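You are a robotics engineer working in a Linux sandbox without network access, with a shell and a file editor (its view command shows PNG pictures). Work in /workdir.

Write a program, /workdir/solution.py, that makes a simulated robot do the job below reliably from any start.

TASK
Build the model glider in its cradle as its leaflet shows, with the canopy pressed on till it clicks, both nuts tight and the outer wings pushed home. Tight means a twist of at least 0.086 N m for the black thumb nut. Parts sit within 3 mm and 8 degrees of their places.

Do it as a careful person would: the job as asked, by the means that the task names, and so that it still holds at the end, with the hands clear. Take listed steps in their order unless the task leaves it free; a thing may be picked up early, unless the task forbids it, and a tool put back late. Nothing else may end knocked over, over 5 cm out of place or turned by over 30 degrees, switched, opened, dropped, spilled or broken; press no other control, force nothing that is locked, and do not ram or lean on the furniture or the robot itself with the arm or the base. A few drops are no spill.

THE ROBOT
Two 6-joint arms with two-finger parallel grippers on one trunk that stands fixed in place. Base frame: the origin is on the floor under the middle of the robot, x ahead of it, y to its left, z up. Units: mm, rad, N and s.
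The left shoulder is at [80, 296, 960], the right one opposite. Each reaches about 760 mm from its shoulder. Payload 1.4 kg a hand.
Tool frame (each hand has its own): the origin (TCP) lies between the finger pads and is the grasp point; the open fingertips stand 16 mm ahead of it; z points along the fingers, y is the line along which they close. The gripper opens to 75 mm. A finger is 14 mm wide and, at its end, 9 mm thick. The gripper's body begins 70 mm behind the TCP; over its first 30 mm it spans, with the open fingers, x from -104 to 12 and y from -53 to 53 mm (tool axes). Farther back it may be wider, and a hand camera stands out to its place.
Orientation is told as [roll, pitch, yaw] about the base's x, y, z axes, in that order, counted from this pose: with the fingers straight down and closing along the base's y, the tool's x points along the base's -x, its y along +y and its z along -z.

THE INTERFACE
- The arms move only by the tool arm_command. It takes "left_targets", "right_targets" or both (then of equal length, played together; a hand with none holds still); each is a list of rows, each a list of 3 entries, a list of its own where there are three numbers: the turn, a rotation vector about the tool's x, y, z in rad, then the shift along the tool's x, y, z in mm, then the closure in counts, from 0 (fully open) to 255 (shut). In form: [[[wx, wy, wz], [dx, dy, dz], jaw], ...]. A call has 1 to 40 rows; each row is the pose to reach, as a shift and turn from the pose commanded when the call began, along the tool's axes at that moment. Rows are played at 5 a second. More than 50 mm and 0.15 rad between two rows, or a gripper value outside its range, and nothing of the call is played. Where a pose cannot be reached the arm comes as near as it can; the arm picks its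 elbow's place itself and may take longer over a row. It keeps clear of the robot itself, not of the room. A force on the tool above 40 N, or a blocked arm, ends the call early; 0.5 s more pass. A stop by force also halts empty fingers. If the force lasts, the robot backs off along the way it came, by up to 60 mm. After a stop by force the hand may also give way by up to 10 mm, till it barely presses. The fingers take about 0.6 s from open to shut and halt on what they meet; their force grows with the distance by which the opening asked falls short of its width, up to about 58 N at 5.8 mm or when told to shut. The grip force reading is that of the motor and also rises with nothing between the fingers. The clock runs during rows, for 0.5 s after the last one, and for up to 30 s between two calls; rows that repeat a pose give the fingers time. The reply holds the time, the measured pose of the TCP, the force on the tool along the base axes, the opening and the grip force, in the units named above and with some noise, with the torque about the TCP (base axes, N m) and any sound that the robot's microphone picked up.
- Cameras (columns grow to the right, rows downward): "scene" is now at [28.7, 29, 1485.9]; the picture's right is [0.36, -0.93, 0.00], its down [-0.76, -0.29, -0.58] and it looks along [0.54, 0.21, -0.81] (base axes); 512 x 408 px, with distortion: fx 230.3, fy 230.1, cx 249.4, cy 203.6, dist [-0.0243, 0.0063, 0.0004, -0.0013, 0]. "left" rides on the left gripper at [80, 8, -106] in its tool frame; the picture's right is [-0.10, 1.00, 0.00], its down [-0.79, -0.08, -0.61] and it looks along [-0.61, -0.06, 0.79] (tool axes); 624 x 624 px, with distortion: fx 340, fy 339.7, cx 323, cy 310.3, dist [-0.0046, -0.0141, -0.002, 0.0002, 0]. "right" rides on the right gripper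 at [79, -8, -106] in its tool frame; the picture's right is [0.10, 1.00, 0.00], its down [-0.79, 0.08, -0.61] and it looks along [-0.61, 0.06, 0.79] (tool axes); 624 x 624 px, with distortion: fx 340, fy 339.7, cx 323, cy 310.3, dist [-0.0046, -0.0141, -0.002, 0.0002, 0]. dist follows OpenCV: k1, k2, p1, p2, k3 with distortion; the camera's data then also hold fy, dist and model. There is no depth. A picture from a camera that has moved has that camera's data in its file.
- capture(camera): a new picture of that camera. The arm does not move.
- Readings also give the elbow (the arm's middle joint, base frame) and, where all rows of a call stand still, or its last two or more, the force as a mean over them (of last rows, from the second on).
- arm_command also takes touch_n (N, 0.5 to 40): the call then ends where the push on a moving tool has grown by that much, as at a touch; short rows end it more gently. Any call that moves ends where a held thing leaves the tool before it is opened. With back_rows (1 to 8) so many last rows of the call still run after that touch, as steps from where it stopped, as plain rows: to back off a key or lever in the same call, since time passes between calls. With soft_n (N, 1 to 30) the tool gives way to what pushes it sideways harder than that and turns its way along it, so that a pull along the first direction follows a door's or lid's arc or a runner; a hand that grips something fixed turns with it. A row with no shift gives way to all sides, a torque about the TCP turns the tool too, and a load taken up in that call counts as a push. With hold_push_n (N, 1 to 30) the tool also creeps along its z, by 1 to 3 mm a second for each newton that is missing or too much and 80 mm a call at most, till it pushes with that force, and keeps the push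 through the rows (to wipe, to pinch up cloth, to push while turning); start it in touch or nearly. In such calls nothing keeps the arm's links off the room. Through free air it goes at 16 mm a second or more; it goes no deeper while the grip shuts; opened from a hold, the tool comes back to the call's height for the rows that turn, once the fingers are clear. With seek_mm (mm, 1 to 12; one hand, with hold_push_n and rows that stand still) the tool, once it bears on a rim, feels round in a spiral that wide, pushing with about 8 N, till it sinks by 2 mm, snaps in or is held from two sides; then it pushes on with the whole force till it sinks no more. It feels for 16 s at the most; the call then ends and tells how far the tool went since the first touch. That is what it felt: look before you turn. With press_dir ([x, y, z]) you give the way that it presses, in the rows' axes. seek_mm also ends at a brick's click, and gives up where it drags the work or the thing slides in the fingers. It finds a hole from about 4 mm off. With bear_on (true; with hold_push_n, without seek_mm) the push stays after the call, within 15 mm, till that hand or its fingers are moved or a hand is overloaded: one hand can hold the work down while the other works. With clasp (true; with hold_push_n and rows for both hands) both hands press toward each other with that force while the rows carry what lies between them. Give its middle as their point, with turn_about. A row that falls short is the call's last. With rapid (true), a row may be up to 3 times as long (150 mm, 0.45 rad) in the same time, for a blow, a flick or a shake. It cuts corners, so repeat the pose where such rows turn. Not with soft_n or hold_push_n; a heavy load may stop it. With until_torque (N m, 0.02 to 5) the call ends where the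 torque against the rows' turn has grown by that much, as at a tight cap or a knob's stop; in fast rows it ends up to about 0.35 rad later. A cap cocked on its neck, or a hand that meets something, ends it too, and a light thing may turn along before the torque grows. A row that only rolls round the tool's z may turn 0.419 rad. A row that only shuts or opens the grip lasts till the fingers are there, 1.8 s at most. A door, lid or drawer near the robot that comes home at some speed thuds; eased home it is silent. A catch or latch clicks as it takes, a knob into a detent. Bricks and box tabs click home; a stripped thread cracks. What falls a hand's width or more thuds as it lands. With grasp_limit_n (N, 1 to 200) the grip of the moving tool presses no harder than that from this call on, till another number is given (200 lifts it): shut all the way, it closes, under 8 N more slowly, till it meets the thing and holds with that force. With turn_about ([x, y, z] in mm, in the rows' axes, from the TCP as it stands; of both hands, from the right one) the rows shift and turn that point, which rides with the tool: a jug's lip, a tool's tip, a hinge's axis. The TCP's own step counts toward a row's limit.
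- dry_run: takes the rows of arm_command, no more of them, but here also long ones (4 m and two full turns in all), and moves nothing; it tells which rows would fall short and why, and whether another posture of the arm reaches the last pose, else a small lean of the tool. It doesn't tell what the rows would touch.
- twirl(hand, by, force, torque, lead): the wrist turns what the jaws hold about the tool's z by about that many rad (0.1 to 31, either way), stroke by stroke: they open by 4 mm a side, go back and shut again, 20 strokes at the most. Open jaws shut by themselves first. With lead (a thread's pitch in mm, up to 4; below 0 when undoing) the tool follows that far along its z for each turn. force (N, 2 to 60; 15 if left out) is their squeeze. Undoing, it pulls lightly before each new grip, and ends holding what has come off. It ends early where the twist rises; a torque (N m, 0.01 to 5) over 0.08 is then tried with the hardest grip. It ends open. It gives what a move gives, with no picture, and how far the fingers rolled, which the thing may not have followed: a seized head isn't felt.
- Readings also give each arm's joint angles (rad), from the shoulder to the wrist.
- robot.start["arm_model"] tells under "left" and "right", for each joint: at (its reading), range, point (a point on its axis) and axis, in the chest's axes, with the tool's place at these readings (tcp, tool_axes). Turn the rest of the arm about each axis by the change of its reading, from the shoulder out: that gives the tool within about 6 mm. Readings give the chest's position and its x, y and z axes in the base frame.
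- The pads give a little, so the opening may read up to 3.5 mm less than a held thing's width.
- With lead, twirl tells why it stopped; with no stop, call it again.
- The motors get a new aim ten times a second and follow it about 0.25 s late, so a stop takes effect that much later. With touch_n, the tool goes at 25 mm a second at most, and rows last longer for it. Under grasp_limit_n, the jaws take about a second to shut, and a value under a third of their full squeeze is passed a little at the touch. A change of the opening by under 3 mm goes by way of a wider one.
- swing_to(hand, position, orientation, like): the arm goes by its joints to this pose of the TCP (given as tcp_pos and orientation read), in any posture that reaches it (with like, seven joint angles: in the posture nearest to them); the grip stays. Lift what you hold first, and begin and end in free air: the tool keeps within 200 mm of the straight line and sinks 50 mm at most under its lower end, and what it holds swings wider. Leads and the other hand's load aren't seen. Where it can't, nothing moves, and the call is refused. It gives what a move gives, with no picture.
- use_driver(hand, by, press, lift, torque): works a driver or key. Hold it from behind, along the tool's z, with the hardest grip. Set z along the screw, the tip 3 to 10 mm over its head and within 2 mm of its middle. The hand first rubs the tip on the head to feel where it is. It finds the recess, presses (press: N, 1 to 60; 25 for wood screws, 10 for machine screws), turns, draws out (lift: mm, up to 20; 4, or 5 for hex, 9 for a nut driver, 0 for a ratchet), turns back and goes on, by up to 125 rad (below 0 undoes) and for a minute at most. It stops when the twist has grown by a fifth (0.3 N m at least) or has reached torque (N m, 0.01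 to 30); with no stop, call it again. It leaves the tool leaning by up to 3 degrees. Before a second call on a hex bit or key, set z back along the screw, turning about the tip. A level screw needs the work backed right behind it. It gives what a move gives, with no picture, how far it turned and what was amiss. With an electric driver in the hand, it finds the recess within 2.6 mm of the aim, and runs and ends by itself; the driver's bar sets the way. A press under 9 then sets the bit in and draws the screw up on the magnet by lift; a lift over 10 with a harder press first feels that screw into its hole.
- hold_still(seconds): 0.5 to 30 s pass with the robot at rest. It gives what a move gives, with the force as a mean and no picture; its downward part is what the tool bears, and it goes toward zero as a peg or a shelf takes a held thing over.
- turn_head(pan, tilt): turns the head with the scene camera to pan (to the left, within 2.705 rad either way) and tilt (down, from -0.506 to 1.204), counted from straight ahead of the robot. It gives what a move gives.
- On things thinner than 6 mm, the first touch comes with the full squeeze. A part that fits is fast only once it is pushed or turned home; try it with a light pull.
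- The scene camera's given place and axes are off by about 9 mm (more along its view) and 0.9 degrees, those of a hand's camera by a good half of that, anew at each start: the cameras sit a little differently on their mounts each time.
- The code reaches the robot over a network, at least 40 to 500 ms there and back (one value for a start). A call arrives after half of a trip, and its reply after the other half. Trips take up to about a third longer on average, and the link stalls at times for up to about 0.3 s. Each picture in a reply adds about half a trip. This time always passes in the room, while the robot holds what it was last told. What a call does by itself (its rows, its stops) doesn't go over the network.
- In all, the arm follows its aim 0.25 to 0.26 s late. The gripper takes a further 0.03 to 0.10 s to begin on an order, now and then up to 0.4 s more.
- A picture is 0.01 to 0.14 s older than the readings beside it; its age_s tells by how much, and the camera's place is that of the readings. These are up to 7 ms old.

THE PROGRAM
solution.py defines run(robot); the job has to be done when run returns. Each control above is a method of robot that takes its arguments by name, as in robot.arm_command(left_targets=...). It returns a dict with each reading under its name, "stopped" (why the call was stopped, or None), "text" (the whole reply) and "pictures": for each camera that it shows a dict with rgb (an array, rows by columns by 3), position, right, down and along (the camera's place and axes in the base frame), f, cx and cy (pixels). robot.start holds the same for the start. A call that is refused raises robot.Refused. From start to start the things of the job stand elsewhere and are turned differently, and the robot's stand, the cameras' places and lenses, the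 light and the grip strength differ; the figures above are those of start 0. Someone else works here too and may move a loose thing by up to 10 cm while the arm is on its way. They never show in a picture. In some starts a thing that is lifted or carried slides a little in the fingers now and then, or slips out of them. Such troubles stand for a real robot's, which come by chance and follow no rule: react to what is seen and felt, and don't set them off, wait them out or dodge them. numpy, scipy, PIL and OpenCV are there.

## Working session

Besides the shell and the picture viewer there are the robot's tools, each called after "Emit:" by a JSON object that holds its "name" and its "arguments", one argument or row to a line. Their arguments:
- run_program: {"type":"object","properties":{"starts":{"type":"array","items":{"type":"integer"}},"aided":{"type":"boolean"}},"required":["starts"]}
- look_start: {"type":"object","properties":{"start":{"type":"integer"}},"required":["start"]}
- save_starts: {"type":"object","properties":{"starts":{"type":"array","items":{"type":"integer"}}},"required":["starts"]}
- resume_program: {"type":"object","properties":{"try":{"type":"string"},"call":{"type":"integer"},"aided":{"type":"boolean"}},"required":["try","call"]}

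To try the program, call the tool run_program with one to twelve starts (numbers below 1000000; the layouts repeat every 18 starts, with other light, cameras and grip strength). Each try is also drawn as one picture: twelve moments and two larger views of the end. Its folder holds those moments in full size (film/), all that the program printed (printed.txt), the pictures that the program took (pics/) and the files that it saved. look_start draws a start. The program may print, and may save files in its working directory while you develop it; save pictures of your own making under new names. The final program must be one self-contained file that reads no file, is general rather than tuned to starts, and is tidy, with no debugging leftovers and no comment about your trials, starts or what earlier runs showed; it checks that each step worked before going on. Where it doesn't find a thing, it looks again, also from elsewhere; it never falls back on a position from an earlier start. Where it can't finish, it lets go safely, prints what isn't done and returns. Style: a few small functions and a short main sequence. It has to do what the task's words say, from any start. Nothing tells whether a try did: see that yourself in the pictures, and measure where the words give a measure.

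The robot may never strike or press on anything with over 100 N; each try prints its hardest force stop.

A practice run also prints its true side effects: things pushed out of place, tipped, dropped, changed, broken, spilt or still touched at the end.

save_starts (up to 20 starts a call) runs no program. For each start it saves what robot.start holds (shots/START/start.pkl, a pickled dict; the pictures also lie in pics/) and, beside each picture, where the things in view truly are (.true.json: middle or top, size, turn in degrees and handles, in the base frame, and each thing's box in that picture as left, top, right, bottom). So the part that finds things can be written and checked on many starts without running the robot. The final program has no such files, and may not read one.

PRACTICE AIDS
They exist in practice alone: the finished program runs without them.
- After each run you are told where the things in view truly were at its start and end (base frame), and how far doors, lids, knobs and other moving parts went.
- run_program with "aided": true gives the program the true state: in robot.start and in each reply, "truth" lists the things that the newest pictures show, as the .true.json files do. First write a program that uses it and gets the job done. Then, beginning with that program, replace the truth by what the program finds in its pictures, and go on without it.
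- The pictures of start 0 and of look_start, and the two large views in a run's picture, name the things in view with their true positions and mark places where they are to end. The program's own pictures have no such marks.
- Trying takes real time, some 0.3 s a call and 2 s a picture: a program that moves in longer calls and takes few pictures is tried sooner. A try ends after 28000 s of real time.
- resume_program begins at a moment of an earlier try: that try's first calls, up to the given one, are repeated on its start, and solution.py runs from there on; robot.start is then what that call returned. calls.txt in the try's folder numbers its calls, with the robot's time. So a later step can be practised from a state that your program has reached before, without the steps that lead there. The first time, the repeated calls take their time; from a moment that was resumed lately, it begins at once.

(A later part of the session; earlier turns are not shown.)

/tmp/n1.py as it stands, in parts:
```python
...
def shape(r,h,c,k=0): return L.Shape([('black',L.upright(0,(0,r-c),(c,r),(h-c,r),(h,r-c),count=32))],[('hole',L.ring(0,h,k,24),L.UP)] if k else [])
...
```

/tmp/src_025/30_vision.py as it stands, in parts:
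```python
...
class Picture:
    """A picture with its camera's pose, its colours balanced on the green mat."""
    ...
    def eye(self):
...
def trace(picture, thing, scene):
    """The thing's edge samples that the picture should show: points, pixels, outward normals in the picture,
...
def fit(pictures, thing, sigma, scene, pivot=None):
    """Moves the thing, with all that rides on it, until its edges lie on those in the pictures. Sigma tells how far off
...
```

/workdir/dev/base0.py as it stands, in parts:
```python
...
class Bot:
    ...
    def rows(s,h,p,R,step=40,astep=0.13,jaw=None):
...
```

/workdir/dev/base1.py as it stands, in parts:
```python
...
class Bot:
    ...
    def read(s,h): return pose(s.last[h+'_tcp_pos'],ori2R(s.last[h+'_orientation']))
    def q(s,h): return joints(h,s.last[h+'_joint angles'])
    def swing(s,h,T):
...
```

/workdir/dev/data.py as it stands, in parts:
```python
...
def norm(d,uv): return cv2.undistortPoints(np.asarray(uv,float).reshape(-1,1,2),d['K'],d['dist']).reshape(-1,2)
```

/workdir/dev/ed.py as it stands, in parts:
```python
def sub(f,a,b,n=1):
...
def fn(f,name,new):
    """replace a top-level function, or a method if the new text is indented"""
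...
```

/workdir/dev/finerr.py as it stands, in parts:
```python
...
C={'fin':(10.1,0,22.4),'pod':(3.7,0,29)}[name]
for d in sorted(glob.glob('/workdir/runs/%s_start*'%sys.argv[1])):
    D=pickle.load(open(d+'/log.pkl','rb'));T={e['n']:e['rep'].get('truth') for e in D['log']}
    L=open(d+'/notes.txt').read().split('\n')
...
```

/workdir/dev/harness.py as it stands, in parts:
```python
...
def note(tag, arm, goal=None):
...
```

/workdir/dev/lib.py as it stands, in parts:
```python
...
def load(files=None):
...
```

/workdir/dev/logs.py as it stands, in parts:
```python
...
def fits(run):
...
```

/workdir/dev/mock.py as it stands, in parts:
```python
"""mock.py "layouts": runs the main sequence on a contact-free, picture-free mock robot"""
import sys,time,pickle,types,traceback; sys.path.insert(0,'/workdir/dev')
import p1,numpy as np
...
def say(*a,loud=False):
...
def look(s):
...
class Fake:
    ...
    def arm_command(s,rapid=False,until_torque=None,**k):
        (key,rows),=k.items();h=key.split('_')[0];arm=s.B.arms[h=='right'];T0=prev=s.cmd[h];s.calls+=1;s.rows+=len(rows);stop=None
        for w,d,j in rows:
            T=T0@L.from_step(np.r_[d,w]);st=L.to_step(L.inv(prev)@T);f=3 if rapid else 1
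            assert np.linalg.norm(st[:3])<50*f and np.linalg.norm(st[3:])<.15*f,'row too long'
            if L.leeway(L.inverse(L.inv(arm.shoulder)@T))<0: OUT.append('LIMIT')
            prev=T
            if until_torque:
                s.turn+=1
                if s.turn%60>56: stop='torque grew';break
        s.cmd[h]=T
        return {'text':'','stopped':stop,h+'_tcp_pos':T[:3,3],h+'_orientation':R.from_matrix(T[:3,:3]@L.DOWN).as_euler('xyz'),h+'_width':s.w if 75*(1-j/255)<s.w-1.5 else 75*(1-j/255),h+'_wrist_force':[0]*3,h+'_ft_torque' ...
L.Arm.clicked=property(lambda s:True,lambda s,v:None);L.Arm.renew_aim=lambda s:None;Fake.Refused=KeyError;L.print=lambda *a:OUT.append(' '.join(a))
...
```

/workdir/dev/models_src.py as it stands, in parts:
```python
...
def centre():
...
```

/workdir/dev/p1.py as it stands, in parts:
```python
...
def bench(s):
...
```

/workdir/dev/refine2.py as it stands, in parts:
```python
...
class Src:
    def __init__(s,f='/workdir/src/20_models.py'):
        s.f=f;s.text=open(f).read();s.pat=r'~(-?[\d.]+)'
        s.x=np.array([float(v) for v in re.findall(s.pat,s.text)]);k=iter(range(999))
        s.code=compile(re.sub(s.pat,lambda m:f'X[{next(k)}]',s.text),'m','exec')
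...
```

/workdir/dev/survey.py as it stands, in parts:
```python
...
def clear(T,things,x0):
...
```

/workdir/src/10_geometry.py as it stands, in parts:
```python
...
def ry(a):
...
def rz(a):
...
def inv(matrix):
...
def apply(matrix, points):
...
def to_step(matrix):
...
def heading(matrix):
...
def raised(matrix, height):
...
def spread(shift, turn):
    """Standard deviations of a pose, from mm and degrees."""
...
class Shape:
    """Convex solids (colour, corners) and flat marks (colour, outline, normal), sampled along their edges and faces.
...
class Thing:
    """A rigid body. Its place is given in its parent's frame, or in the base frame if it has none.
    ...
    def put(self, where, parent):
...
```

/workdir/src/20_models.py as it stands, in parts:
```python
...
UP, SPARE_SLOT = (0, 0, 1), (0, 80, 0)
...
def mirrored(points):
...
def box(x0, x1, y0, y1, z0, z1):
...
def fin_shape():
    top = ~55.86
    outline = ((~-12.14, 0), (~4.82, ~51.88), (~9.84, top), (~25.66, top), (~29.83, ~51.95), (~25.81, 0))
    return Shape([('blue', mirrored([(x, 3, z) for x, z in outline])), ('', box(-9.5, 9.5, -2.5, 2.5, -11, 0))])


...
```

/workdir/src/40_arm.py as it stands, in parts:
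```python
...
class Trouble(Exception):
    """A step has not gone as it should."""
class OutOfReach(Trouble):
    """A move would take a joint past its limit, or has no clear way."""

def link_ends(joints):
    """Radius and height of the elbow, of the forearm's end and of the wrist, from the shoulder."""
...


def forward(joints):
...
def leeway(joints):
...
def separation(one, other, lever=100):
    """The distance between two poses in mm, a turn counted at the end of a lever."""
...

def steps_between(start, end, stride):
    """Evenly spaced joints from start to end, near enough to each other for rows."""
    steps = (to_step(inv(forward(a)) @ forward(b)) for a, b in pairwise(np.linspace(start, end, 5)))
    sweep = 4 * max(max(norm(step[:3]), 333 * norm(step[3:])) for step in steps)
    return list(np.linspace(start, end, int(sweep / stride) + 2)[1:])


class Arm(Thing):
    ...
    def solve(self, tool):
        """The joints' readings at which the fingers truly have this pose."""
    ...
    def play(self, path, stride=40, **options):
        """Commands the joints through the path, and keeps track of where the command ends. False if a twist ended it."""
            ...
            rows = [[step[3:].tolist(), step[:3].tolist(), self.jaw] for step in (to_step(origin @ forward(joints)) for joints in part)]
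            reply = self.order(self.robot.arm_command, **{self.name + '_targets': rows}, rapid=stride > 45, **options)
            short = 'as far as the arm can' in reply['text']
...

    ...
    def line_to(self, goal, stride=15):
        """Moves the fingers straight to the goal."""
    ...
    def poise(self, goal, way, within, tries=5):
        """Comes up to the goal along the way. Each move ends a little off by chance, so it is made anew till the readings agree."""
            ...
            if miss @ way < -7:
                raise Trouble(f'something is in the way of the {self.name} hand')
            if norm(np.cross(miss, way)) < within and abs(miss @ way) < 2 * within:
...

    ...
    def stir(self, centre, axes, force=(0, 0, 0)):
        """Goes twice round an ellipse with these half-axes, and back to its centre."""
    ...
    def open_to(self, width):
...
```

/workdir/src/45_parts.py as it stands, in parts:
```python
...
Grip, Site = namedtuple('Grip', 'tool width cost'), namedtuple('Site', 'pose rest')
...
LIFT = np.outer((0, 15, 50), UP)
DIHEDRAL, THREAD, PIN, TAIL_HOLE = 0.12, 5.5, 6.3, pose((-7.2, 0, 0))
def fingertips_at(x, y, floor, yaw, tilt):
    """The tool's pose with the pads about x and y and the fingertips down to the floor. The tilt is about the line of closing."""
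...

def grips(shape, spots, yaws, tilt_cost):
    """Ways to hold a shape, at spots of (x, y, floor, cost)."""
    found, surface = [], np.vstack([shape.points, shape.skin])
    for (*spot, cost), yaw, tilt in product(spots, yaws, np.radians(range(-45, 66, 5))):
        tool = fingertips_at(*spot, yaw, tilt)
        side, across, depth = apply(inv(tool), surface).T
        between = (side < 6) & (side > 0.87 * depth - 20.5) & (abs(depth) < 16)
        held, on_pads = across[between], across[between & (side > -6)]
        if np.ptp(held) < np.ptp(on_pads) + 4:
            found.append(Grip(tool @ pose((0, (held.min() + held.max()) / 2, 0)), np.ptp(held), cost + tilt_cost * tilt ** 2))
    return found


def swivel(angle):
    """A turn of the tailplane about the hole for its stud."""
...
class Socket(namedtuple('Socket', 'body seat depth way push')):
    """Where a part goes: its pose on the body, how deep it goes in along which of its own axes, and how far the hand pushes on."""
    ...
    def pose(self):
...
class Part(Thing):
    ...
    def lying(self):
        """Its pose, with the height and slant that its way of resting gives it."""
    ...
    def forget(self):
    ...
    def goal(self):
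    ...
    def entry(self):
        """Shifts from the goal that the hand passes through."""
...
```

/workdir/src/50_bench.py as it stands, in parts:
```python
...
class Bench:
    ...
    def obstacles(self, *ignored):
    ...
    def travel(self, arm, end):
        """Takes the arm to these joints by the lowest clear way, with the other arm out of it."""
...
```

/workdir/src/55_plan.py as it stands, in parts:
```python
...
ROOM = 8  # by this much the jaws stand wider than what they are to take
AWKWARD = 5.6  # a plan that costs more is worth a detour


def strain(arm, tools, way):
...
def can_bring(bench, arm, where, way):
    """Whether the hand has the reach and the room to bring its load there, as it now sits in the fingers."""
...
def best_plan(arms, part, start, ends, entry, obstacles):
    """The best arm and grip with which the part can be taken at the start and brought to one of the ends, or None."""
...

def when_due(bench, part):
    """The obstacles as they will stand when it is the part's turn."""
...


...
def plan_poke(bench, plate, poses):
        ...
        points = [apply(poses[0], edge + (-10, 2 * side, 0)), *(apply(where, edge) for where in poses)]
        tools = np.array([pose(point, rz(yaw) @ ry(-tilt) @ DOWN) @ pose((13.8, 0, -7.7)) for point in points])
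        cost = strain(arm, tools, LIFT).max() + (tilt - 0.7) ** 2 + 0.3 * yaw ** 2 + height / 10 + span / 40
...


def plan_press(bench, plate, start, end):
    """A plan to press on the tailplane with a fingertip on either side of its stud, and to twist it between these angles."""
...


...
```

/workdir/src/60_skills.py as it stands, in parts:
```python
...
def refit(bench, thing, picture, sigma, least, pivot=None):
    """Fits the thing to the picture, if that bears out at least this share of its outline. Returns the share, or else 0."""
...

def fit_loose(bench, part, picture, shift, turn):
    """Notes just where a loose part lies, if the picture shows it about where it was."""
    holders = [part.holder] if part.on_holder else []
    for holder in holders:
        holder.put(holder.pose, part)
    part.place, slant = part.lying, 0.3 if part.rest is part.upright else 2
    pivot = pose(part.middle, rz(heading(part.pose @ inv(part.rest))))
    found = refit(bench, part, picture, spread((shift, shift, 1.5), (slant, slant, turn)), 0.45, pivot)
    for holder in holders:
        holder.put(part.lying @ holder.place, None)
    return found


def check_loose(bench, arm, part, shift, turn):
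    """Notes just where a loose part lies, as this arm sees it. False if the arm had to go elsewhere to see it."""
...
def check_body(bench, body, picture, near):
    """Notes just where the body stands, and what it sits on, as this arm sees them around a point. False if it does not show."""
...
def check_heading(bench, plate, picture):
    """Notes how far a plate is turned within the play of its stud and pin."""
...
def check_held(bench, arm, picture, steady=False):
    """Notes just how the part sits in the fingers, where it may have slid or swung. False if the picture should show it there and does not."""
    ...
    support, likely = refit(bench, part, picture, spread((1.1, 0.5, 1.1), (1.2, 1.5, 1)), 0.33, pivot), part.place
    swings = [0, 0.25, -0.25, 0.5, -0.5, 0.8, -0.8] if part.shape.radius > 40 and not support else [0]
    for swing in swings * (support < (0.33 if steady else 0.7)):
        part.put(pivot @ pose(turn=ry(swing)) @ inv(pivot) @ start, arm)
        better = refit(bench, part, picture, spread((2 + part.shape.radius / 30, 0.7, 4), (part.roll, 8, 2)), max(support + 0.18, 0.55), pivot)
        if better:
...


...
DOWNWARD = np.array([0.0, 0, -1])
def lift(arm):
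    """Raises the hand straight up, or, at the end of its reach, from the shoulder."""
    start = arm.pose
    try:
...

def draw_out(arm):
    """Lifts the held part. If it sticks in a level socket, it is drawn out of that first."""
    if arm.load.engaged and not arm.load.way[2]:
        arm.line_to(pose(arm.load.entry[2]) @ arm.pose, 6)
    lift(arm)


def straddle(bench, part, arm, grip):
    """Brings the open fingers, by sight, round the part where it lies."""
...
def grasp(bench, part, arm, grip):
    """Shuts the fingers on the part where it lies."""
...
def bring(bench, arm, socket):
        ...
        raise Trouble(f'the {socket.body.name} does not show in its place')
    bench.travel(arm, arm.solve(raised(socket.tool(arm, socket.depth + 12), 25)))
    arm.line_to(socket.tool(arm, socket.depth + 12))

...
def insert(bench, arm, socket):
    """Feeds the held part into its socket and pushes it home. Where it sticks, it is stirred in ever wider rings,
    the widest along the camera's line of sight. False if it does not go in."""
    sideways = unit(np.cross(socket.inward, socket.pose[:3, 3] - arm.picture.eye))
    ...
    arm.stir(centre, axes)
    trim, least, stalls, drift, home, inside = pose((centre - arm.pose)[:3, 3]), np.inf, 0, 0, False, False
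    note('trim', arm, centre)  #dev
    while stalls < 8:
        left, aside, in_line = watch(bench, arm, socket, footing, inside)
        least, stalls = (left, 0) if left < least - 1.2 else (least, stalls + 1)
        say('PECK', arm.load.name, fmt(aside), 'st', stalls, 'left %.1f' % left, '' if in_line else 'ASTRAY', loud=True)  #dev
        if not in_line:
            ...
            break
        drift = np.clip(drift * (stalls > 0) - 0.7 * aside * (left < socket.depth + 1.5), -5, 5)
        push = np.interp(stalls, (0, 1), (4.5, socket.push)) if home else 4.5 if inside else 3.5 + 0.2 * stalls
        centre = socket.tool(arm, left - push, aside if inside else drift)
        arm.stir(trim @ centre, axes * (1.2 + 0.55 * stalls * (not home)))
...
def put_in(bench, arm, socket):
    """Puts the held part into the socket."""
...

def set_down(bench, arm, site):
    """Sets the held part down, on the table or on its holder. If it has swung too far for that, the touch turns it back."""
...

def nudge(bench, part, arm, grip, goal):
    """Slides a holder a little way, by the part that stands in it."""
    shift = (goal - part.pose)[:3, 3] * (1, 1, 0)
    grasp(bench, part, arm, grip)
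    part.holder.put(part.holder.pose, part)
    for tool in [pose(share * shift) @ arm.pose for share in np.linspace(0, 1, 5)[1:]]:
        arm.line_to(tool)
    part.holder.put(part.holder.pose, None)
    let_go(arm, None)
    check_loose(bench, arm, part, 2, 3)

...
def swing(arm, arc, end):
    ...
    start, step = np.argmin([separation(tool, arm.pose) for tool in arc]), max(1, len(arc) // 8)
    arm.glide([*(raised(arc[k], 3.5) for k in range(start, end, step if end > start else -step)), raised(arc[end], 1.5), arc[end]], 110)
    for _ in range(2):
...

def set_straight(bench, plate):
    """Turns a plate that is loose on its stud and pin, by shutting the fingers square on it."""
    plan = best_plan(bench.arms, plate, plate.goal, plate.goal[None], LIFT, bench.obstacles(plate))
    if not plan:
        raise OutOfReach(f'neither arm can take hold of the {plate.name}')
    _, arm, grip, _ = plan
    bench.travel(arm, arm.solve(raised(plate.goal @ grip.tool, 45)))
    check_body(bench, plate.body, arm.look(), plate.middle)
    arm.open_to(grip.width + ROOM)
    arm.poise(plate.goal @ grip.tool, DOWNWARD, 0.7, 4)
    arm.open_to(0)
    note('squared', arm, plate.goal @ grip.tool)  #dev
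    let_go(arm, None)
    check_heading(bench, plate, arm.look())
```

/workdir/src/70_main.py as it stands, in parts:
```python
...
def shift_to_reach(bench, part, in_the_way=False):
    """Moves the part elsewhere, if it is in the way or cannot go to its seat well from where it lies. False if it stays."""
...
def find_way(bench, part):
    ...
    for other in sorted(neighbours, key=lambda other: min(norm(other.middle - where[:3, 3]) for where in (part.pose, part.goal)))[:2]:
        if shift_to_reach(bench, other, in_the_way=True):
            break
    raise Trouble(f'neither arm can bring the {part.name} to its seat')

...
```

```bash
cd /workdir && cat > dev/hid.py <<'E'
"""hid.py GLOB: calls after which a held part truly lay far from where the readings put it, and was back at a later call"""
import sys,pickle,glob,numpy as np
from scipy.spatial.transform import Rotation
DOWN=np.diag([-1.,1,-1]);rows=[]
for d in sorted(glob.glob('/workdir/runs/%s_start*'%sys.argv[1])):
    try: D=pickle.load(open(d+'/log.pkl','rb'))
    except Exception: continue
    for h in('left','right'):
        prev=None;hold=[];name=None
        def done():
            if len(hold)>5:
                m=np.median([x[3] for x in hold],0);ok=np.linalg.norm(hold[-1][3]-m)<6 and np.linalg.norm(hold[0][3]-m)<6
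                if ok:
                  for n,e0,e1,p,R,nr in hold: rows.append((np.linalg.norm(p-m),d[-12:].replace('start',''),n,h[0],e0,e1,(R@(p-m)).round(),nr))
            hold.clear()
        for e in D['log']:
            r=e['rep']
            if h+'_targets' not in e['kw']: continue
            el=np.array(r[h+'_joint angles'])[[0,1,3,4,5,6]]
            R=Rotation.from_euler('xyz',r[h+'_orientation']).as_matrix()@DOWN
            T=[t for t in r.get('truth') or [] if 'holder' not in t['name']]
            if r[h+'_width']>75*(1-e['kw'][h+'_targets'][-1][2]/255)+1.2:
                if not hold: 
                    c=min(T,key=lambda t:np.linalg.norm(np.array(t['centre'])-r[h+'_tcp_pos']),default=None);name=c and c['name']
                t=sorted([t for t in T if t['name']==name],key=lambda t:np.linalg.norm(np.array(t['centre'])-r[h+'_tcp_pos']))
                if t: hold.append((e['n'],prev,el,R.T@(np.array(t[0]['centre'])-r[h+'_tcp_pos']),R,len(e['kw'][h+'_targets'])))
            else: done()
            prev=el
        done()
print(len(rows))
for r in sorted(rows,key=lambda r:-r[0])[:int(sys.argv[2])]: print('%.0f'%r[0],*r[1:4],'el %.2f>%.2f'%(r[4][2],r[5][2]),(r[5]-r[4]).round(1),r[6],r[7])
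for k,lab in((2,'elbow'),(1,'shoulder'),(3,'wrist'),(0,'az')):
  print(lab,end=' ')
  for lo,hi in((0.02,.05),(.05,.08),(.08,.11),(.11,.14),(.14,.18),(.18,1)):
    v=[r[0] for r in rows if lo<abs(r[5]-r[4])[k]/r[7]<=hi and abs(r[5]-r[4])[k]>.3];print('%.2f:'%lo,len(v),np.percentile(v,[50,90,100]).round() if v else '',end=' ')
  print()
E
python3 dev/hid.py '02[4-8]' 26
```

```text
5094
74 028_116 1102 l el 0.43>1.39 [-0.  -0.5  1.  -0.4 -0.  -0. ] [-49.  25. -49.] 4
60 028_116 1031 l el 0.49>1.39 [-0.  -0.5  0.9 -0.4 -0.  -0. ] [-37.  20. -42.] 3
48 028_116 1074 l el 1.40>0.56 [-0.   0.4 -0.8  0.4 -0.  -0. ] [ 15. -10.  44.] 7
37 028_116 1008 l el 1.39>0.57 [-0.   0.4 -0.8  0.4  0.  -0. ] [12. -8. 34.] 7
28 028_116 1104 l el 1.39>1.37 [ 0. -0. -0.  0.  0.  0.] [-13.   5. -23.] 2
12 /025_76 779 l el 1.41>0.56 [ 0.   0.5 -0.9  0.4  0.  -0. ] [ -5.   5. -10.] 7
11 028_119 672 l el 1.76>0.89 [ 0.2  0.4 -0.9  0.5  0.   0. ] [ 1. 11.  0.] 9
11 028_119 675 l el 0.83>0.70 [-0.   0.  -0.1  0.1 -0.   0. ] [-2. 10. -2.] 4
10 028_119 674 l el 0.89>0.83 [-0.   0.  -0.1  0.   0.  -0. ] [-0. 10. -0.] 2
9 028_116 1101 l el 0.43>0.43 [-0.  -0.1  0.   0.   0.   0. ] [-8.  2. -3.] 2
8 028_121 696 l el 0.98>0.54 [-0.   0.2 -0.4  0.2 -0.  -0. ] [-4.  1. -8.] 2
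7 /024_62 379 l el 1.20>1.20 [ 0. -0. -0.  0.  0.  0.] [3. 7. 0.] 2
7 028_110 295 r el 1.62>1.62 [ 0. -0. -0.  0.  0. -0.] [-2.  6.  1.] 2
7 028_110 1062 r el 0.70>1.70 [-0.3 -0.6  1.  -0.6 -0.1 -0.2] [-2.  6.  1.] 10
7 028_116 1029 l el 0.54>0.50 [ 0.  0. -0.  0.  0.  0.] [-5.  2. -4.] 2
7 028_116 1030 l el 0.50>0.49 [ 0.  -0.1 -0.  -0.   0.   0. ] [-5.  3. -3.] 1
7 /027_91 99 l el 1.25>1.25 [ 0. -0. -0.  0.  0.  0.] [ 3. -5. -3.] 2
6 028_116 1098 l el 0.60>0.51 [-0.   0.  -0.1  0.  -0.  -0. ] [-5.  1. -3.] 21
6 028_110 1064 r el 1.70>1.69 [ 0. -0. -0.  0.  0.  0.] [-2.  6.  1.] 2
6 028_110 1065 r el 1.69>1.65 [ 0.  -0.  -0.   0.1 -0.  -0. ] [-1.  6. -0.] 5
6 /024_62 380 l el 1.20>1.17 [ 0.  -0.  -0.   0.1  0.   0. ] [3. 5. 1.] 5
6 /024_54 170 l el 1.23>1.21 [-0. -0. -0.  0. -0. -0.] [-6. -3. -0.] 2
6 028_121 847 r el 2.12>2.12 [ 0. -0. -0.  0.  0.  0.] [ 5. -3. -0.] 2
6 028_111 112 r el 1.76>1.75 [ 0. -0. -0.  0.  0.  0.] [ 2. -6.  0.] 2
6 /024_62 249 r el 1.19>1.19 [-0. -0.  0.  0.  0. -0.] [ 1.  4. -5.] 2
6 027_106 60 l el 0.98>0.98 [ 0. -0.  0.  0.  0.  0.] [ 0.  6. -2.] 2
elbow 0.02: 55 [1. 2. 3.] 0.05: 60 [1. 3. 6.] 0.08: 61 [ 1.  3. 11.] 0.11: 27 [ 1.  7. 48.] 0.14: 33 [2. 3. 6.] 0.18: 38 [ 1.  4. 74.] 
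shoulder 0.02: 47 [ 1.  3. 11.] 0.05: 41 [ 2.  6. 48.] 0.08: 18 [1. 2. 2.] 0.11: 12 [ 2.  5. 74.] 0.14: 3 [ 2. 48. 60.] 0.18: 0  
wrist 0.02: 81 [1. 2. 4.] 0.05: 49 [ 2.  5. 48.] 0.08: 24 [ 2.  3. 74.] 0.11: 10 [ 2. 11. 60.] 0.14: 6 [2. 3. 3.] 0.18: 0  
az 0.02: 64 [1. 2. 5.] 0.05: 72 [1. 3. 5.] 0.08: 2 [2. 3. 3.] 0.11: 0  0.14: 0  0.18: 0  
```

```bash
cd /workdir && cat > /tmp/e1.py <<'E'
import sys; sys.path.insert(0,'/workdir/dev')
from ed import *
fn('src/40_arm.py','steps_between','''def steps_between(start, end, stride):
    """Evenly spaced joints from start to end, near enough to each other for rows. A nearly straight elbow must move slowly."""
    steps = (to_step(inv(forward(a)) @ forward(b)) for a, b in pairwise(np.linspace(start, end, 5)))
    sweep = 4 * max(max(norm(step[:3]), 333 * norm(step[3:])) for step in steps)
    stretch = abs(end[2] - start[2]) * np.interp(min(start[2], end[2]), (0.6, 1.3), (1300, 0))
    return list(np.linspace(start, end, int(max(sweep, stretch) / stride) + 2)[1:])
''')
sub('src/20_models.py','''    return Shape([('blue', mirrored([(x, 3, z) for x, z in outline])), ('', box(-9.5, 9.5, -2.5, 2.5, -11, 0))])''',
'''    tab = box(-9.5, 9.5, -2.5, 2.5, -11, 0)
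    return Shape([('blue', mirrored([(x, 3, z) for x, z in outline])), ('', tab)], [('ply', tab[[0, 1, 3, 2]], (-1, 0, 0))])''')
fn('src/45_parts.py','grips','''def grips(shape, spots, yaws, tilt_cost):
    """Ways to hold a shape, at spots of (x, y, floor, cost), or at a pinch a little short of them."""
    found, surface = [], np.vstack([shape.points, shape.skin])
    for (*spot, cost), yaw, tilt, short in product(spots, yaws, np.radians(range(-45, 66, 5)), (0, 4)):
        tool = pose(rz(yaw) @ (-short, 0, 0)) @ fingertips_at(*spot, yaw, tilt)
        side, across, depth = apply(inv(tool), surface).T
        between = (side < 6) & (side > 0.87 * depth - 20.5) & (abs(depth) < 16)
        held, on_pads = across[between], across[between & (side > -6)]
        if len(on_pads) and np.ptp(held) < np.ptp(on_pads) + 4:
            found.append(Grip(tool @ pose((0, (held.min() + held.max()) / 2, 0)), np.ptp(held), cost + tilt_cost * tilt ** 2 + 0.6 * short))
    return found
''')
S='src/60_skills.py'
fn(S,'fit_loose','''def fit_loose(bench, part, picture, shift, turn):
    """Notes just where a loose part lies, with its holder, if the picture shows it about where it was."""
    part.place, slant = part.lying, 0.3 if part.rest is part.upright else 2
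    holders = [part.holder] if part.on_holder else []
    for holder in holders:
        holder.put(holder.pose, part)
    pivot = pose(part.middle, rz(heading(part.pose @ inv(part.rest))))
    found = refit(bench, part, picture, spread((shift, shift, 1.5), (slant, slant, turn)), 0.45, pivot)
    for holder in holders:
        holder.put(part.lying @ holder.place, None)
    return found
''')
sub(S,'''    swings = [0, 0.25, -0.25, 0.5, -0.5, 0.8, -0.8] if part.shape.radius > 40 and not support else [0]
    for swing in swings * (support < (0.33 if steady else 0.7)):
        part.put(pivot @ pose(turn=ry(swing)) @ inv(pivot) @ start, arm)
''','''    swings = (0, 0.25, -0.25, 0.5, -0.5, 0.8, -0.8) if part.shape.radius > 40 else (0,)
    for sink, swing in product((0, 10, 20), swings) if not support else [(0, 0)] * (support < 0.7 and not steady):
        part.put(pivot @ pose(turn=ry(swing)) @ inv(pivot) @ raised(start, -sink), arm)
''')
fn(S,'draw_out','''def draw_out(arm):
    """Lifts the held part. If it sticks in its socket, it is first eased and drawn out of that."""
    if arm.load.engaged:
        arm.play([arm.joints])
        if not arm.load.way[2]:
            arm.line_to(pose(arm.load.entry[2]) @ arm.pose, 6)
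    lift(arm)
''')
sub(S,'''    bench.travel(arm, arm.solve(raised(socket.tool(arm, socket.depth + 12), 25)))
''','''    above = [arm.solve(socket.tool(arm, socket.depth + 12, (0, 0, height))) for height in (25, 15, 5)]
    bench.travel(arm, max(above, key=lambda joints: min(leeway(joints), 0.03)))
''')
fn(S,'let_go','''def unload(arm, body):
    """Leaves the held part to the body, or to the table, and takes the strain off the arm."""
    arm.load.put(arm.load.pose, body)
    arm.load = None
    arm.play([arm.joints])


def let_go(arm, body):
    if arm.load:
        unload(arm, body)
    arm.open_to(arm.width + 3 + ROOM)
    note('open', arm)  #dev
    lift(arm)
    arm.open_to(75)


def balance(bench, arm):
    """Opens the fingers by steps, so that the tall part settles between them, until it stands without leaning on one."""
    part, width = arm.load, arm.width
    held_at, site = apply(inv(part.place), (0, 0, 11)), part.lying
    unload(arm, None)
    for _ in range(5):
        arm.open_to(width + 4.5)
        arm.open_to(width + 12)
        part.place = site
        refit(bench, part, arm.look(), spread(1.5, (4, 1, 3)), 0.4, site)
        aside = apply(inv(arm.pose) @ part.pose, held_at)[1]
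        say('BALANCE %.1f' % aside, loud=True)  #dev
        if abs(aside) < 4:
            return
        arm.line_to(arm.pose @ pose((0, -1.5 * np.sign(aside), 0)))
''')
sub(S,'''    trim, least, stalls, drift, home, inside = pose((centre - arm.pose)[:3, 3]), np.inf, 0, 0, False, False
''','''    trim, least, stalls, target, drift, home, inside = pose((centre - arm.pose)[:3, 3]), np.inf, 0, 0, 0, False, False
''')
sub(S,'''        least, stalls = (left, 0) if left < least - 1.2 else (least, stalls + 1)
''','''        if left < min(least - 2, socket.depth + (1.5 if stalls else -1.5)):
            target = aside
        least, stalls = (left, 0) if left < least - 1.2 else (least, stalls + 1)
''')
sub(S,"drift * (stalls > 0) - 0.7 * aside * (left","drift * (stalls > 0) + 0.7 * (target - aside) * (left")
sub(S,"aside if inside else drift)","aside if inside else target + drift)")
sub(S,'''the widest along the camera's line of sight. False''','''the widest along the camera's line of sight, about the place where it last sank. False''')
fn(S,'set_down','''def stand_in_slot(bench, arm, site):
    """Puts the held fin into that slot of its holder."""
    fin = arm.load
    slot = min((pose(), pose(SPARE_SLOT)), key=lambda slot: separation(fin.holder.pose @ slot, site.pose))
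    fin.holder.anchor = fin.holder.place
    put_in(bench, arm, Socket(fin.holder, slot, fin.depth, DOWNWARD, 0))
    let_go(arm, None)
    fin.place = fin.holder.pose @ slot
    fin.holder.place = fin.lying @ inv(slot)


def lower(bench, arm, site):
    """Lowers the held part until it touches down at the site. If it has swung too far for that, the touch turns it back."""
    part = arm.load
    as_held = not part.slid or can_bring(bench, arm, site.pose, LIFT)
    tool = site.pose @ inv(part.place if as_held else part.grasped)
    droop = np.subtract(*(apply(where, part.shape.corners)[:, 2].min() for where in (site.pose, tool @ part.place)))
    bench.travel(arm, arm.solve(raised(tool, 35 + max(droop, 0))))
    check_held(bench, arm, arm.look())
    part.place = part.place if as_held else part.grasped
    with suppress(Blocked):
        arm.poise(raised(site.pose @ inv(part.place), 3), DOWNWARD, 0.8)
        arm.line_to(raised(site.pose @ inv(part.place), -1))


def set_down(bench, arm, site):
    """Sets the held part down, on the table or on its holder."""
    part = arm.load
    part.rest = site.rest
    if part.name == 'fin' and part.on_holder:
        stand_in_slot(bench, arm, site)
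    else:
        lower(bench, arm, site)
        if part.name == 'pod':
            balance(bench, arm)
        let_go(arm, None)
    check_loose(bench, arm, part, 2, 2)
''')
fn(S,'nudge','''def nudge(bench, part, arm, grip, goal):
    """Slides a holder a little way, by the part that stands in it."""
    shift, in_holder = (goal - part.pose)[:3, 3] * (1, 1, 0), inv(part.lying) @ part.holder.pose
    grasp(bench, part, arm, grip)
    for tool in [pose(share * shift) @ arm.pose for share in np.linspace(0, 1, 5)[1:]]:
        arm.line_to(tool)
    let_go(arm, None)
    part.holder.place = part.lying @ in_holder
    check_loose(bench, arm, part, 2, 3)
''')
sub(S,"raised(arc[k], 3.5) for k","raised(arc[k], 4.5) for k")
fn(S,'set_straight','''def set_straight(bench, plate):
    """Turns the wing centre square, while it is loose on its stud and pin, by pushing on its leading edge with the open fingers."""
    _, arm, grip, _ = plan_squaring(bench, plate)
    bench.travel(arm, arm.solve(raised(plate.goal @ grip.tool, 45)))
    check_body(bench, plate.body, arm.look(), plate.middle)
    arm.open_to(grip.width + ROOM)
    tool = grip.tool
    for _ in range(4):
        arm.poise(plate.goal @ tool, DOWNWARD, 1.5, 2)
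        arm.stir(plate.goal @ pose((10, 0, 0)) @ tool, 1.2 * np.eye(3)[1:])
        note('squared', arm, plate.goal @ pose((7, 0, 0)) @ tool)  #dev
        arm.line_to(plate.goal @ tool)
        check_heading(bench, plate, arm.look())
        if abs(heading(plate.place)) < 0.008:
            break
        tool = pose(turn=rz(-0.6 * heading(plate.place))) @ tool
    lift(arm)
    arm.open_to(75)
''')
sub('src/40_arm.py','''def link_ends(''','''class Blocked(Trouble):
    """A hand has met something before its goal."""


def link_ends(''')
sub('src/40_arm.py',"raise Trouble(f'something is in the way","raise Blocked(f'something is in the way")
P='src/55_plan.py'
fn(P,'plan_press','''def plan_touch(bench, plate, touches, start, end):
    """A plan to take the plate from the start to the end with one of these touches of the open fingers."""
    touched = copy(plate)
    touched.grips = touches
    plan = best_plan(bench.arms, touched, start, end[None], LIFT, bench.obstacles(plate))
    if not plan:
        raise OutOfReach(f'neither arm can get at the {plate.name}')
    return plan


def plan_press(bench, plate, start, end):
    """A plan to press on the tailplane with a fingertip on either side of its stud, and to twist it between these angles."""
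    touches = [Grip(TAIL_HOLE @ fingertips_at(0, 0, 7.5, yaw, tilt), 30 - ROOM, (tilt - 0.3) ** 2 + 3 * yaw ** 2)
               for yaw, tilt in product(np.radians(range(-40, 41, 10)), np.radians(range(10, 61, 5)))]
    return plan_touch(bench, plate, touches, plate.goal @ swivel(start), plate.goal @ swivel(end))


def plan_squaring(bench, plate):
    """A plan to set the wide open fingers just before the leading edge of the wing centre."""
    touches = [Grip(pose((-35, 0, 4.5), ry(-tilt) @ DOWN) @ FINGER_EDGE, 68 - ROOM, 4 * (tilt - 0.5) ** 2) for tilt in np.radians(range(10, 46, 5))]
    return plan_touch(bench, plate, touches, plate.goal, plate.goal)
''')
sub(P,"@ pose((13.8, 0, -7.7)) for point in points","@ FINGER_EDGE for point in points")
sub(P,"AWKWARD = 5.6  # a plan that costs more is worth a detour\n","AWKWARD = 5.6  # a plan that costs more is worth a detour\nFINGER_EDGE = pose((13.8, 0, -7.7))  # the tool, from the point of the fingers' far edge with which they push\n")
sub(P,'''def when_due(''','''def hinders(bench, other, part):
    """Whether it is the other part that keeps the hands from taking this one, or from bringing it to its seat."""
    return any(best_plan(bench.arms, part, part.lying, ends, way, bench.obstacles(part, other))
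               and not best_plan(bench.arms, part, part.lying, ends, way, bench.obstacles(part))
               for ends, way in ((part.lying[None], LIFT), (part.goal @ part.seatings, part.entry)))


def when_due(''')
M='src/70_main.py'
sub(M,'''        if shift_to_reach(bench, other, in_the_way=True):
            break
''','''        if hinders(bench, other, part) and shift_to_reach(bench, other, in_the_way=True):
            break
    else:
        part.forget()
''')
E
python3 /tmp/e1.py && cat dev/mock.py | head -70; cat dev/x1.py dev/x0.py dev/build.py
```

```text
"""mock.py "layouts": runs the main sequence on a contact-free, picture-free mock robot"""
import sys,time,pickle,types,traceback; sys.path.insert(0,'/workdir/dev')
import p1,numpy as np
from scipy.spatial.transform import Rotation as R
L=p1.L;L.fmt=lambda v,n=1:'['+' '.join('%.*f'%(n,x) for x in v)+']'
OUT=[]
def say(*a,loud=False):
    if a[0] in('TROUBLE','SKIP','STOPOVER','WRENCH','POKE','PRESS') : OUT.append(' '.join(map(str,a[:5 if a[0]=='STOPOVER' else 9])))
    if a[0]=='PLAN' and float(a[3])>6: OUT.append(' '.join(map(str,a[1:])))
    if a[0]=='stroke': OUT.append('st %s%s'%a[1:3])
L.say=say;L.fit=lambda *a,**k:1.0;L.STATE=1
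def look(s):
    s.picture=copy.copy(PIC);s.picture.camera=s.pose@s.mount;return s.picture
import copy;PIC=L.Picture(pickle.load(open("/workdir/shots/0/start.pkl","rb"))["pictures"]["left"],np.eye(4));PIC.cover=lambda t:None;PIC.free[400:]=0;L.Arm.look=look

L.insert=lambda b,arm,s:(arm.stir(s.tool(arm,s.depth),np.eye(3)[:2]*5),arm.line_to(s.tool(arm,0)),True)[2];L.FRICTION*=0
_take=L.grasp
def take(b,p,a,g): b.robot.w=g.width-1;_take(b,p,a,g);b.robot.w=16.5
L.grasp=take
class Fake:
    def __init__(s,B): s.B=B;s.cmd={a.name:a.shoulder@L.forward(a.joints) for a in B.arms};s.w=16.5;s.rows=s.calls=s.turn=0
    def arm_command(s,rapid=False,until_torque=None,**k):
        (key,rows),=k.items();h=key.split('_')[0];arm=s.B.arms[h=='right'];T0=prev=s.cmd[h];s.calls+=1;s.rows+=len(rows);stop=None
        for w,d,j in rows:
            T=T0@L.from_step(np.r_[d,w]);st=L.to_step(L.inv(prev)@T);f=3 if rapid else 1
            assert np.linalg.norm(st[:3])<50*f and np.linalg.norm(st[3:])<.15*f,'row too long'
            if L.leeway(L.inverse(L.inv(arm.shoulder)@T))<0: OUT.append('LIMIT')
            prev=T
            if until_torque:
                s.turn+=1
                if s.turn%60>56: stop='torque grew';break
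        s.cmd[h]=T
        return {'text':'','stopped':stop,h+'_tcp_pos':T[:3,3],h+'_orientation':R.from_matrix(T[:3,:3]@L.DOWN).as_euler('xyz'),h+'_width':s.w if 75*(1-j/255)<s.w-1.5 else 75*(1-j/255),h+'_wrist_force':[0]*3,h+'_ft_torque':[0]*3}
L.Arm.clicked=property(lambda s:True,lambda s,v:None);L.Arm.renew_aim=lambda s:None;Fake.Refused=KeyError;L.print=lambda *a:OUT.append(' '.join(a))
def ck(b,p):
    p.n=getattr(p,'n',0)+1
    if p.n==2: p.place=p.seat@L.raised(L.swivel(0.1),5)
    if p.n==3: p.place=p.seat
L.check_askew=ck
_B=L.Bench
for s in eval(sys.argv[1]):
    L.Bench=_B;B=p1.bench(s);B.robot=F=Fake(B);OUT.clear();t0=time.time();L.Bench=lambda r:B
    for a in B.arms: a.robot=F
    B.find_cradle=lambda:0;B.calibrate=lambda a:0;B.survey=lambda w:len(w)>1 or (_ for _ in ()).throw(L.Trouble('survey'))
    try: L.run(F)
    except Exception: OUT.append(traceback.format_exc()[-600:])
    print(s,'%.0fs %d calls'%(time.time()-t0,F.calls),' | '.join(OUT),flush=True)
experiment = None
_heading, SEEN = check_heading, []
def check_heading(bench, plate, picture):
    _heading(bench, plate, picture)
    if plate.name == 'wing centre' and not SEEN and int(bench.robot.start['pictures']['scene']['rgb'].sum()) % 3 == 0:
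        say('FORCED', loud=True); plate.place = plate.seat @ pose(turn=rz(0.02))
    SEEN.append(1)
experiment = None
"""build.py final | build.py EXPERIMENT.py [state.pkl]"""
import sys,re,base64,pickle; sys.path.insert(0,'/workdir/dev')
import lib
t=lib.clean(lib.text())
if sys.argv[1]=='final':
    t=''.join(l for l in t.splitlines(True) if not l.rstrip().endswith('#dev'))
else:
    st=open(sys.argv[2],'rb').read() if len(sys.argv)>2 else None
    if len(sys.argv)>3: d=pickle.loads(st);d['call']=int(sys.argv[3]);st=pickle.dumps(d)
    t+='\n\n'+open('/workdir/dev/harness.py').read()+'\nSTATE=%r\n'%(st and base64.b64encode(st))+open(sys.argv[1]).read()
    if st: print('resume at call',pickle.loads(st)['call'])
compile(t,'s','exec');open('/workdir/solution.py','w').write(t)
```

```bash
cd /workdir && cat dev/logs.py; cat > /tmp/t2.py <<'E'
import sys,json; sys.path.insert(0,'/workdir/dev')
import lib,logs,cv2,numpy as np
from geo import save
L=lib.load(99);ims=[]
for run,at in (('112',889),('110',838),('119',672),('114',None),('124',None),('121',None)):
    F=[f for f in logs.fits('028_start'+run) if f['name']=='fin' and f['pose'][2,3]>815 and (at is None or f['at']==at)];f=F[0]
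    j=json.load(open(f['file'][:-3]+'json'));j=j.get('camera',j) if isinstance(j.get('camera'),dict) else j
    rgb=cv2.imread(f['file'])[...,::-1]
    P=L.Picture(dict(j,rgb=rgb),f['camera']);P.free=np.unpackbits(f['free']).reshape(624,624)
    t=L.Thing('fin',L.fin_shape(),f['pose'].copy());q=L.fit([P],t,L.spread((3,.7,4),(2,3,2)),[t])
    print(run,f['at'],'%.2f>%.2f'%(f['q'],q),(t.pose-f['pose'])[:3,3].round(1))
    uv=L.trace(P,t,[t])[1];c=(uv.min(0)+uv.max(0))/2;s=400/(np.ptp(uv,axis=0).max()+40)
    M=np.array([[-s,0,130+s*c[0]],[0,-s,200+s*c[1]]]);im=cv2.warpAffine(np.ascontiguousarray(rgb),M,(260,400),flags=cv2.INTER_CUBIC)
    for u in np.rint(uv@M[:,:2].T+M[:,2]).astype(int): im[u[1],u[0]]=(255,0,255)
    ims.append(im)
cv2.imwrite('/tmp/m1.png',np.hstack(ims)[...,::-1])
E
OMP_NUM_THREADS=1 python3 /tmp/t2.py
```

```text
"""pictures and fits of dev runs"""
import sys,pickle,glob,cv2,numpy as np
sys.path.insert(0,'/workdir/dev')
import lib
from geo import save
def fits(run):
    run='/workdir/runs/'+run;D=pickle.load(open(run+'/log.pkl','rb'))
    P={int(f.split('/')[-1].split('_')[0]):f for f in glob.glob(run+'/pics/*.png')}
    shots=[l for l in D['log'] if l['pics']];files=[P[k] for k in sorted(P) if k>0][-len(shots):]
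    S={l['n']:(f,list(l['pics'].values())[0]) for l,f in zip(shots,files)}
    for f in D['fits']: f['file'],f['shot']=S[f['call']]
    return D['fits']
def picture(L,f):
    p=L.Picture(dict(f['shot'],rgb=cv2.imread(f['file'])[...,::-1].copy()),f['camera']);p.free=np.unpackbits(f['free'])[:p.free.size].reshape(p.free.shape).copy();return p
def ortho(p,T,O,u,v,ur,vr,s=6,grid=10,label=''):
    A,B=np.meshgrid(np.arange(ur[0],ur[1],1/s),np.arange(vr[1],vr[0],-1/s))
    X=np.array(O)+A[...,None]*np.array(u)+B[...,None]*np.array(v)
    im=cv2.remap(p.rgb.astype('u1'),p.project(X@T[:3,:3].T+T[:3,3]).astype('f4'),None,cv2.INTER_CUBIC)
    for a in range(int(np.ceil(ur[0]/grid))*grid,int(ur[1]),grid):
        x=int(round((a-ur[0])*s));cv2.putText(im,str(a),(x-10,im.shape[0]-4),0,0.38,(0,255,255))
        for b in range(int(np.ceil(vr[0]/grid))*grid,int(vr[1]),grid): cv2.drawMarker(im,(x,int(round((vr[1]-b)*s))),(255,0,255),cv2.MARKER_CROSS,4)
    for b in range(int(np.ceil(vr[0]/grid))*grid,int(vr[1]),grid): cv2.putText(im,str(b),(0,int((vr[1]-b)*s)+4),0,0.38,(0,255,255))
    cv2.putText(im,label,(30,12),0,0.45,(255,255,0));return im
112 889 0.75>0.67 [-0.2  0.   2.3]
110 838 0.73>0.76 [-1.5  0.4  4. ]Traceback (most recent call last):
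  File "/tmp/t2.py", line 6, in <module>
    F=[f for f in logs.fits('028_start'+run) if f['name']=='fin' and f['pose'][2,3]>815 and (at is None or f['at']==at)];f=F[0]
                                                                                                                           ~^^^
IndexError: list index out of range
```

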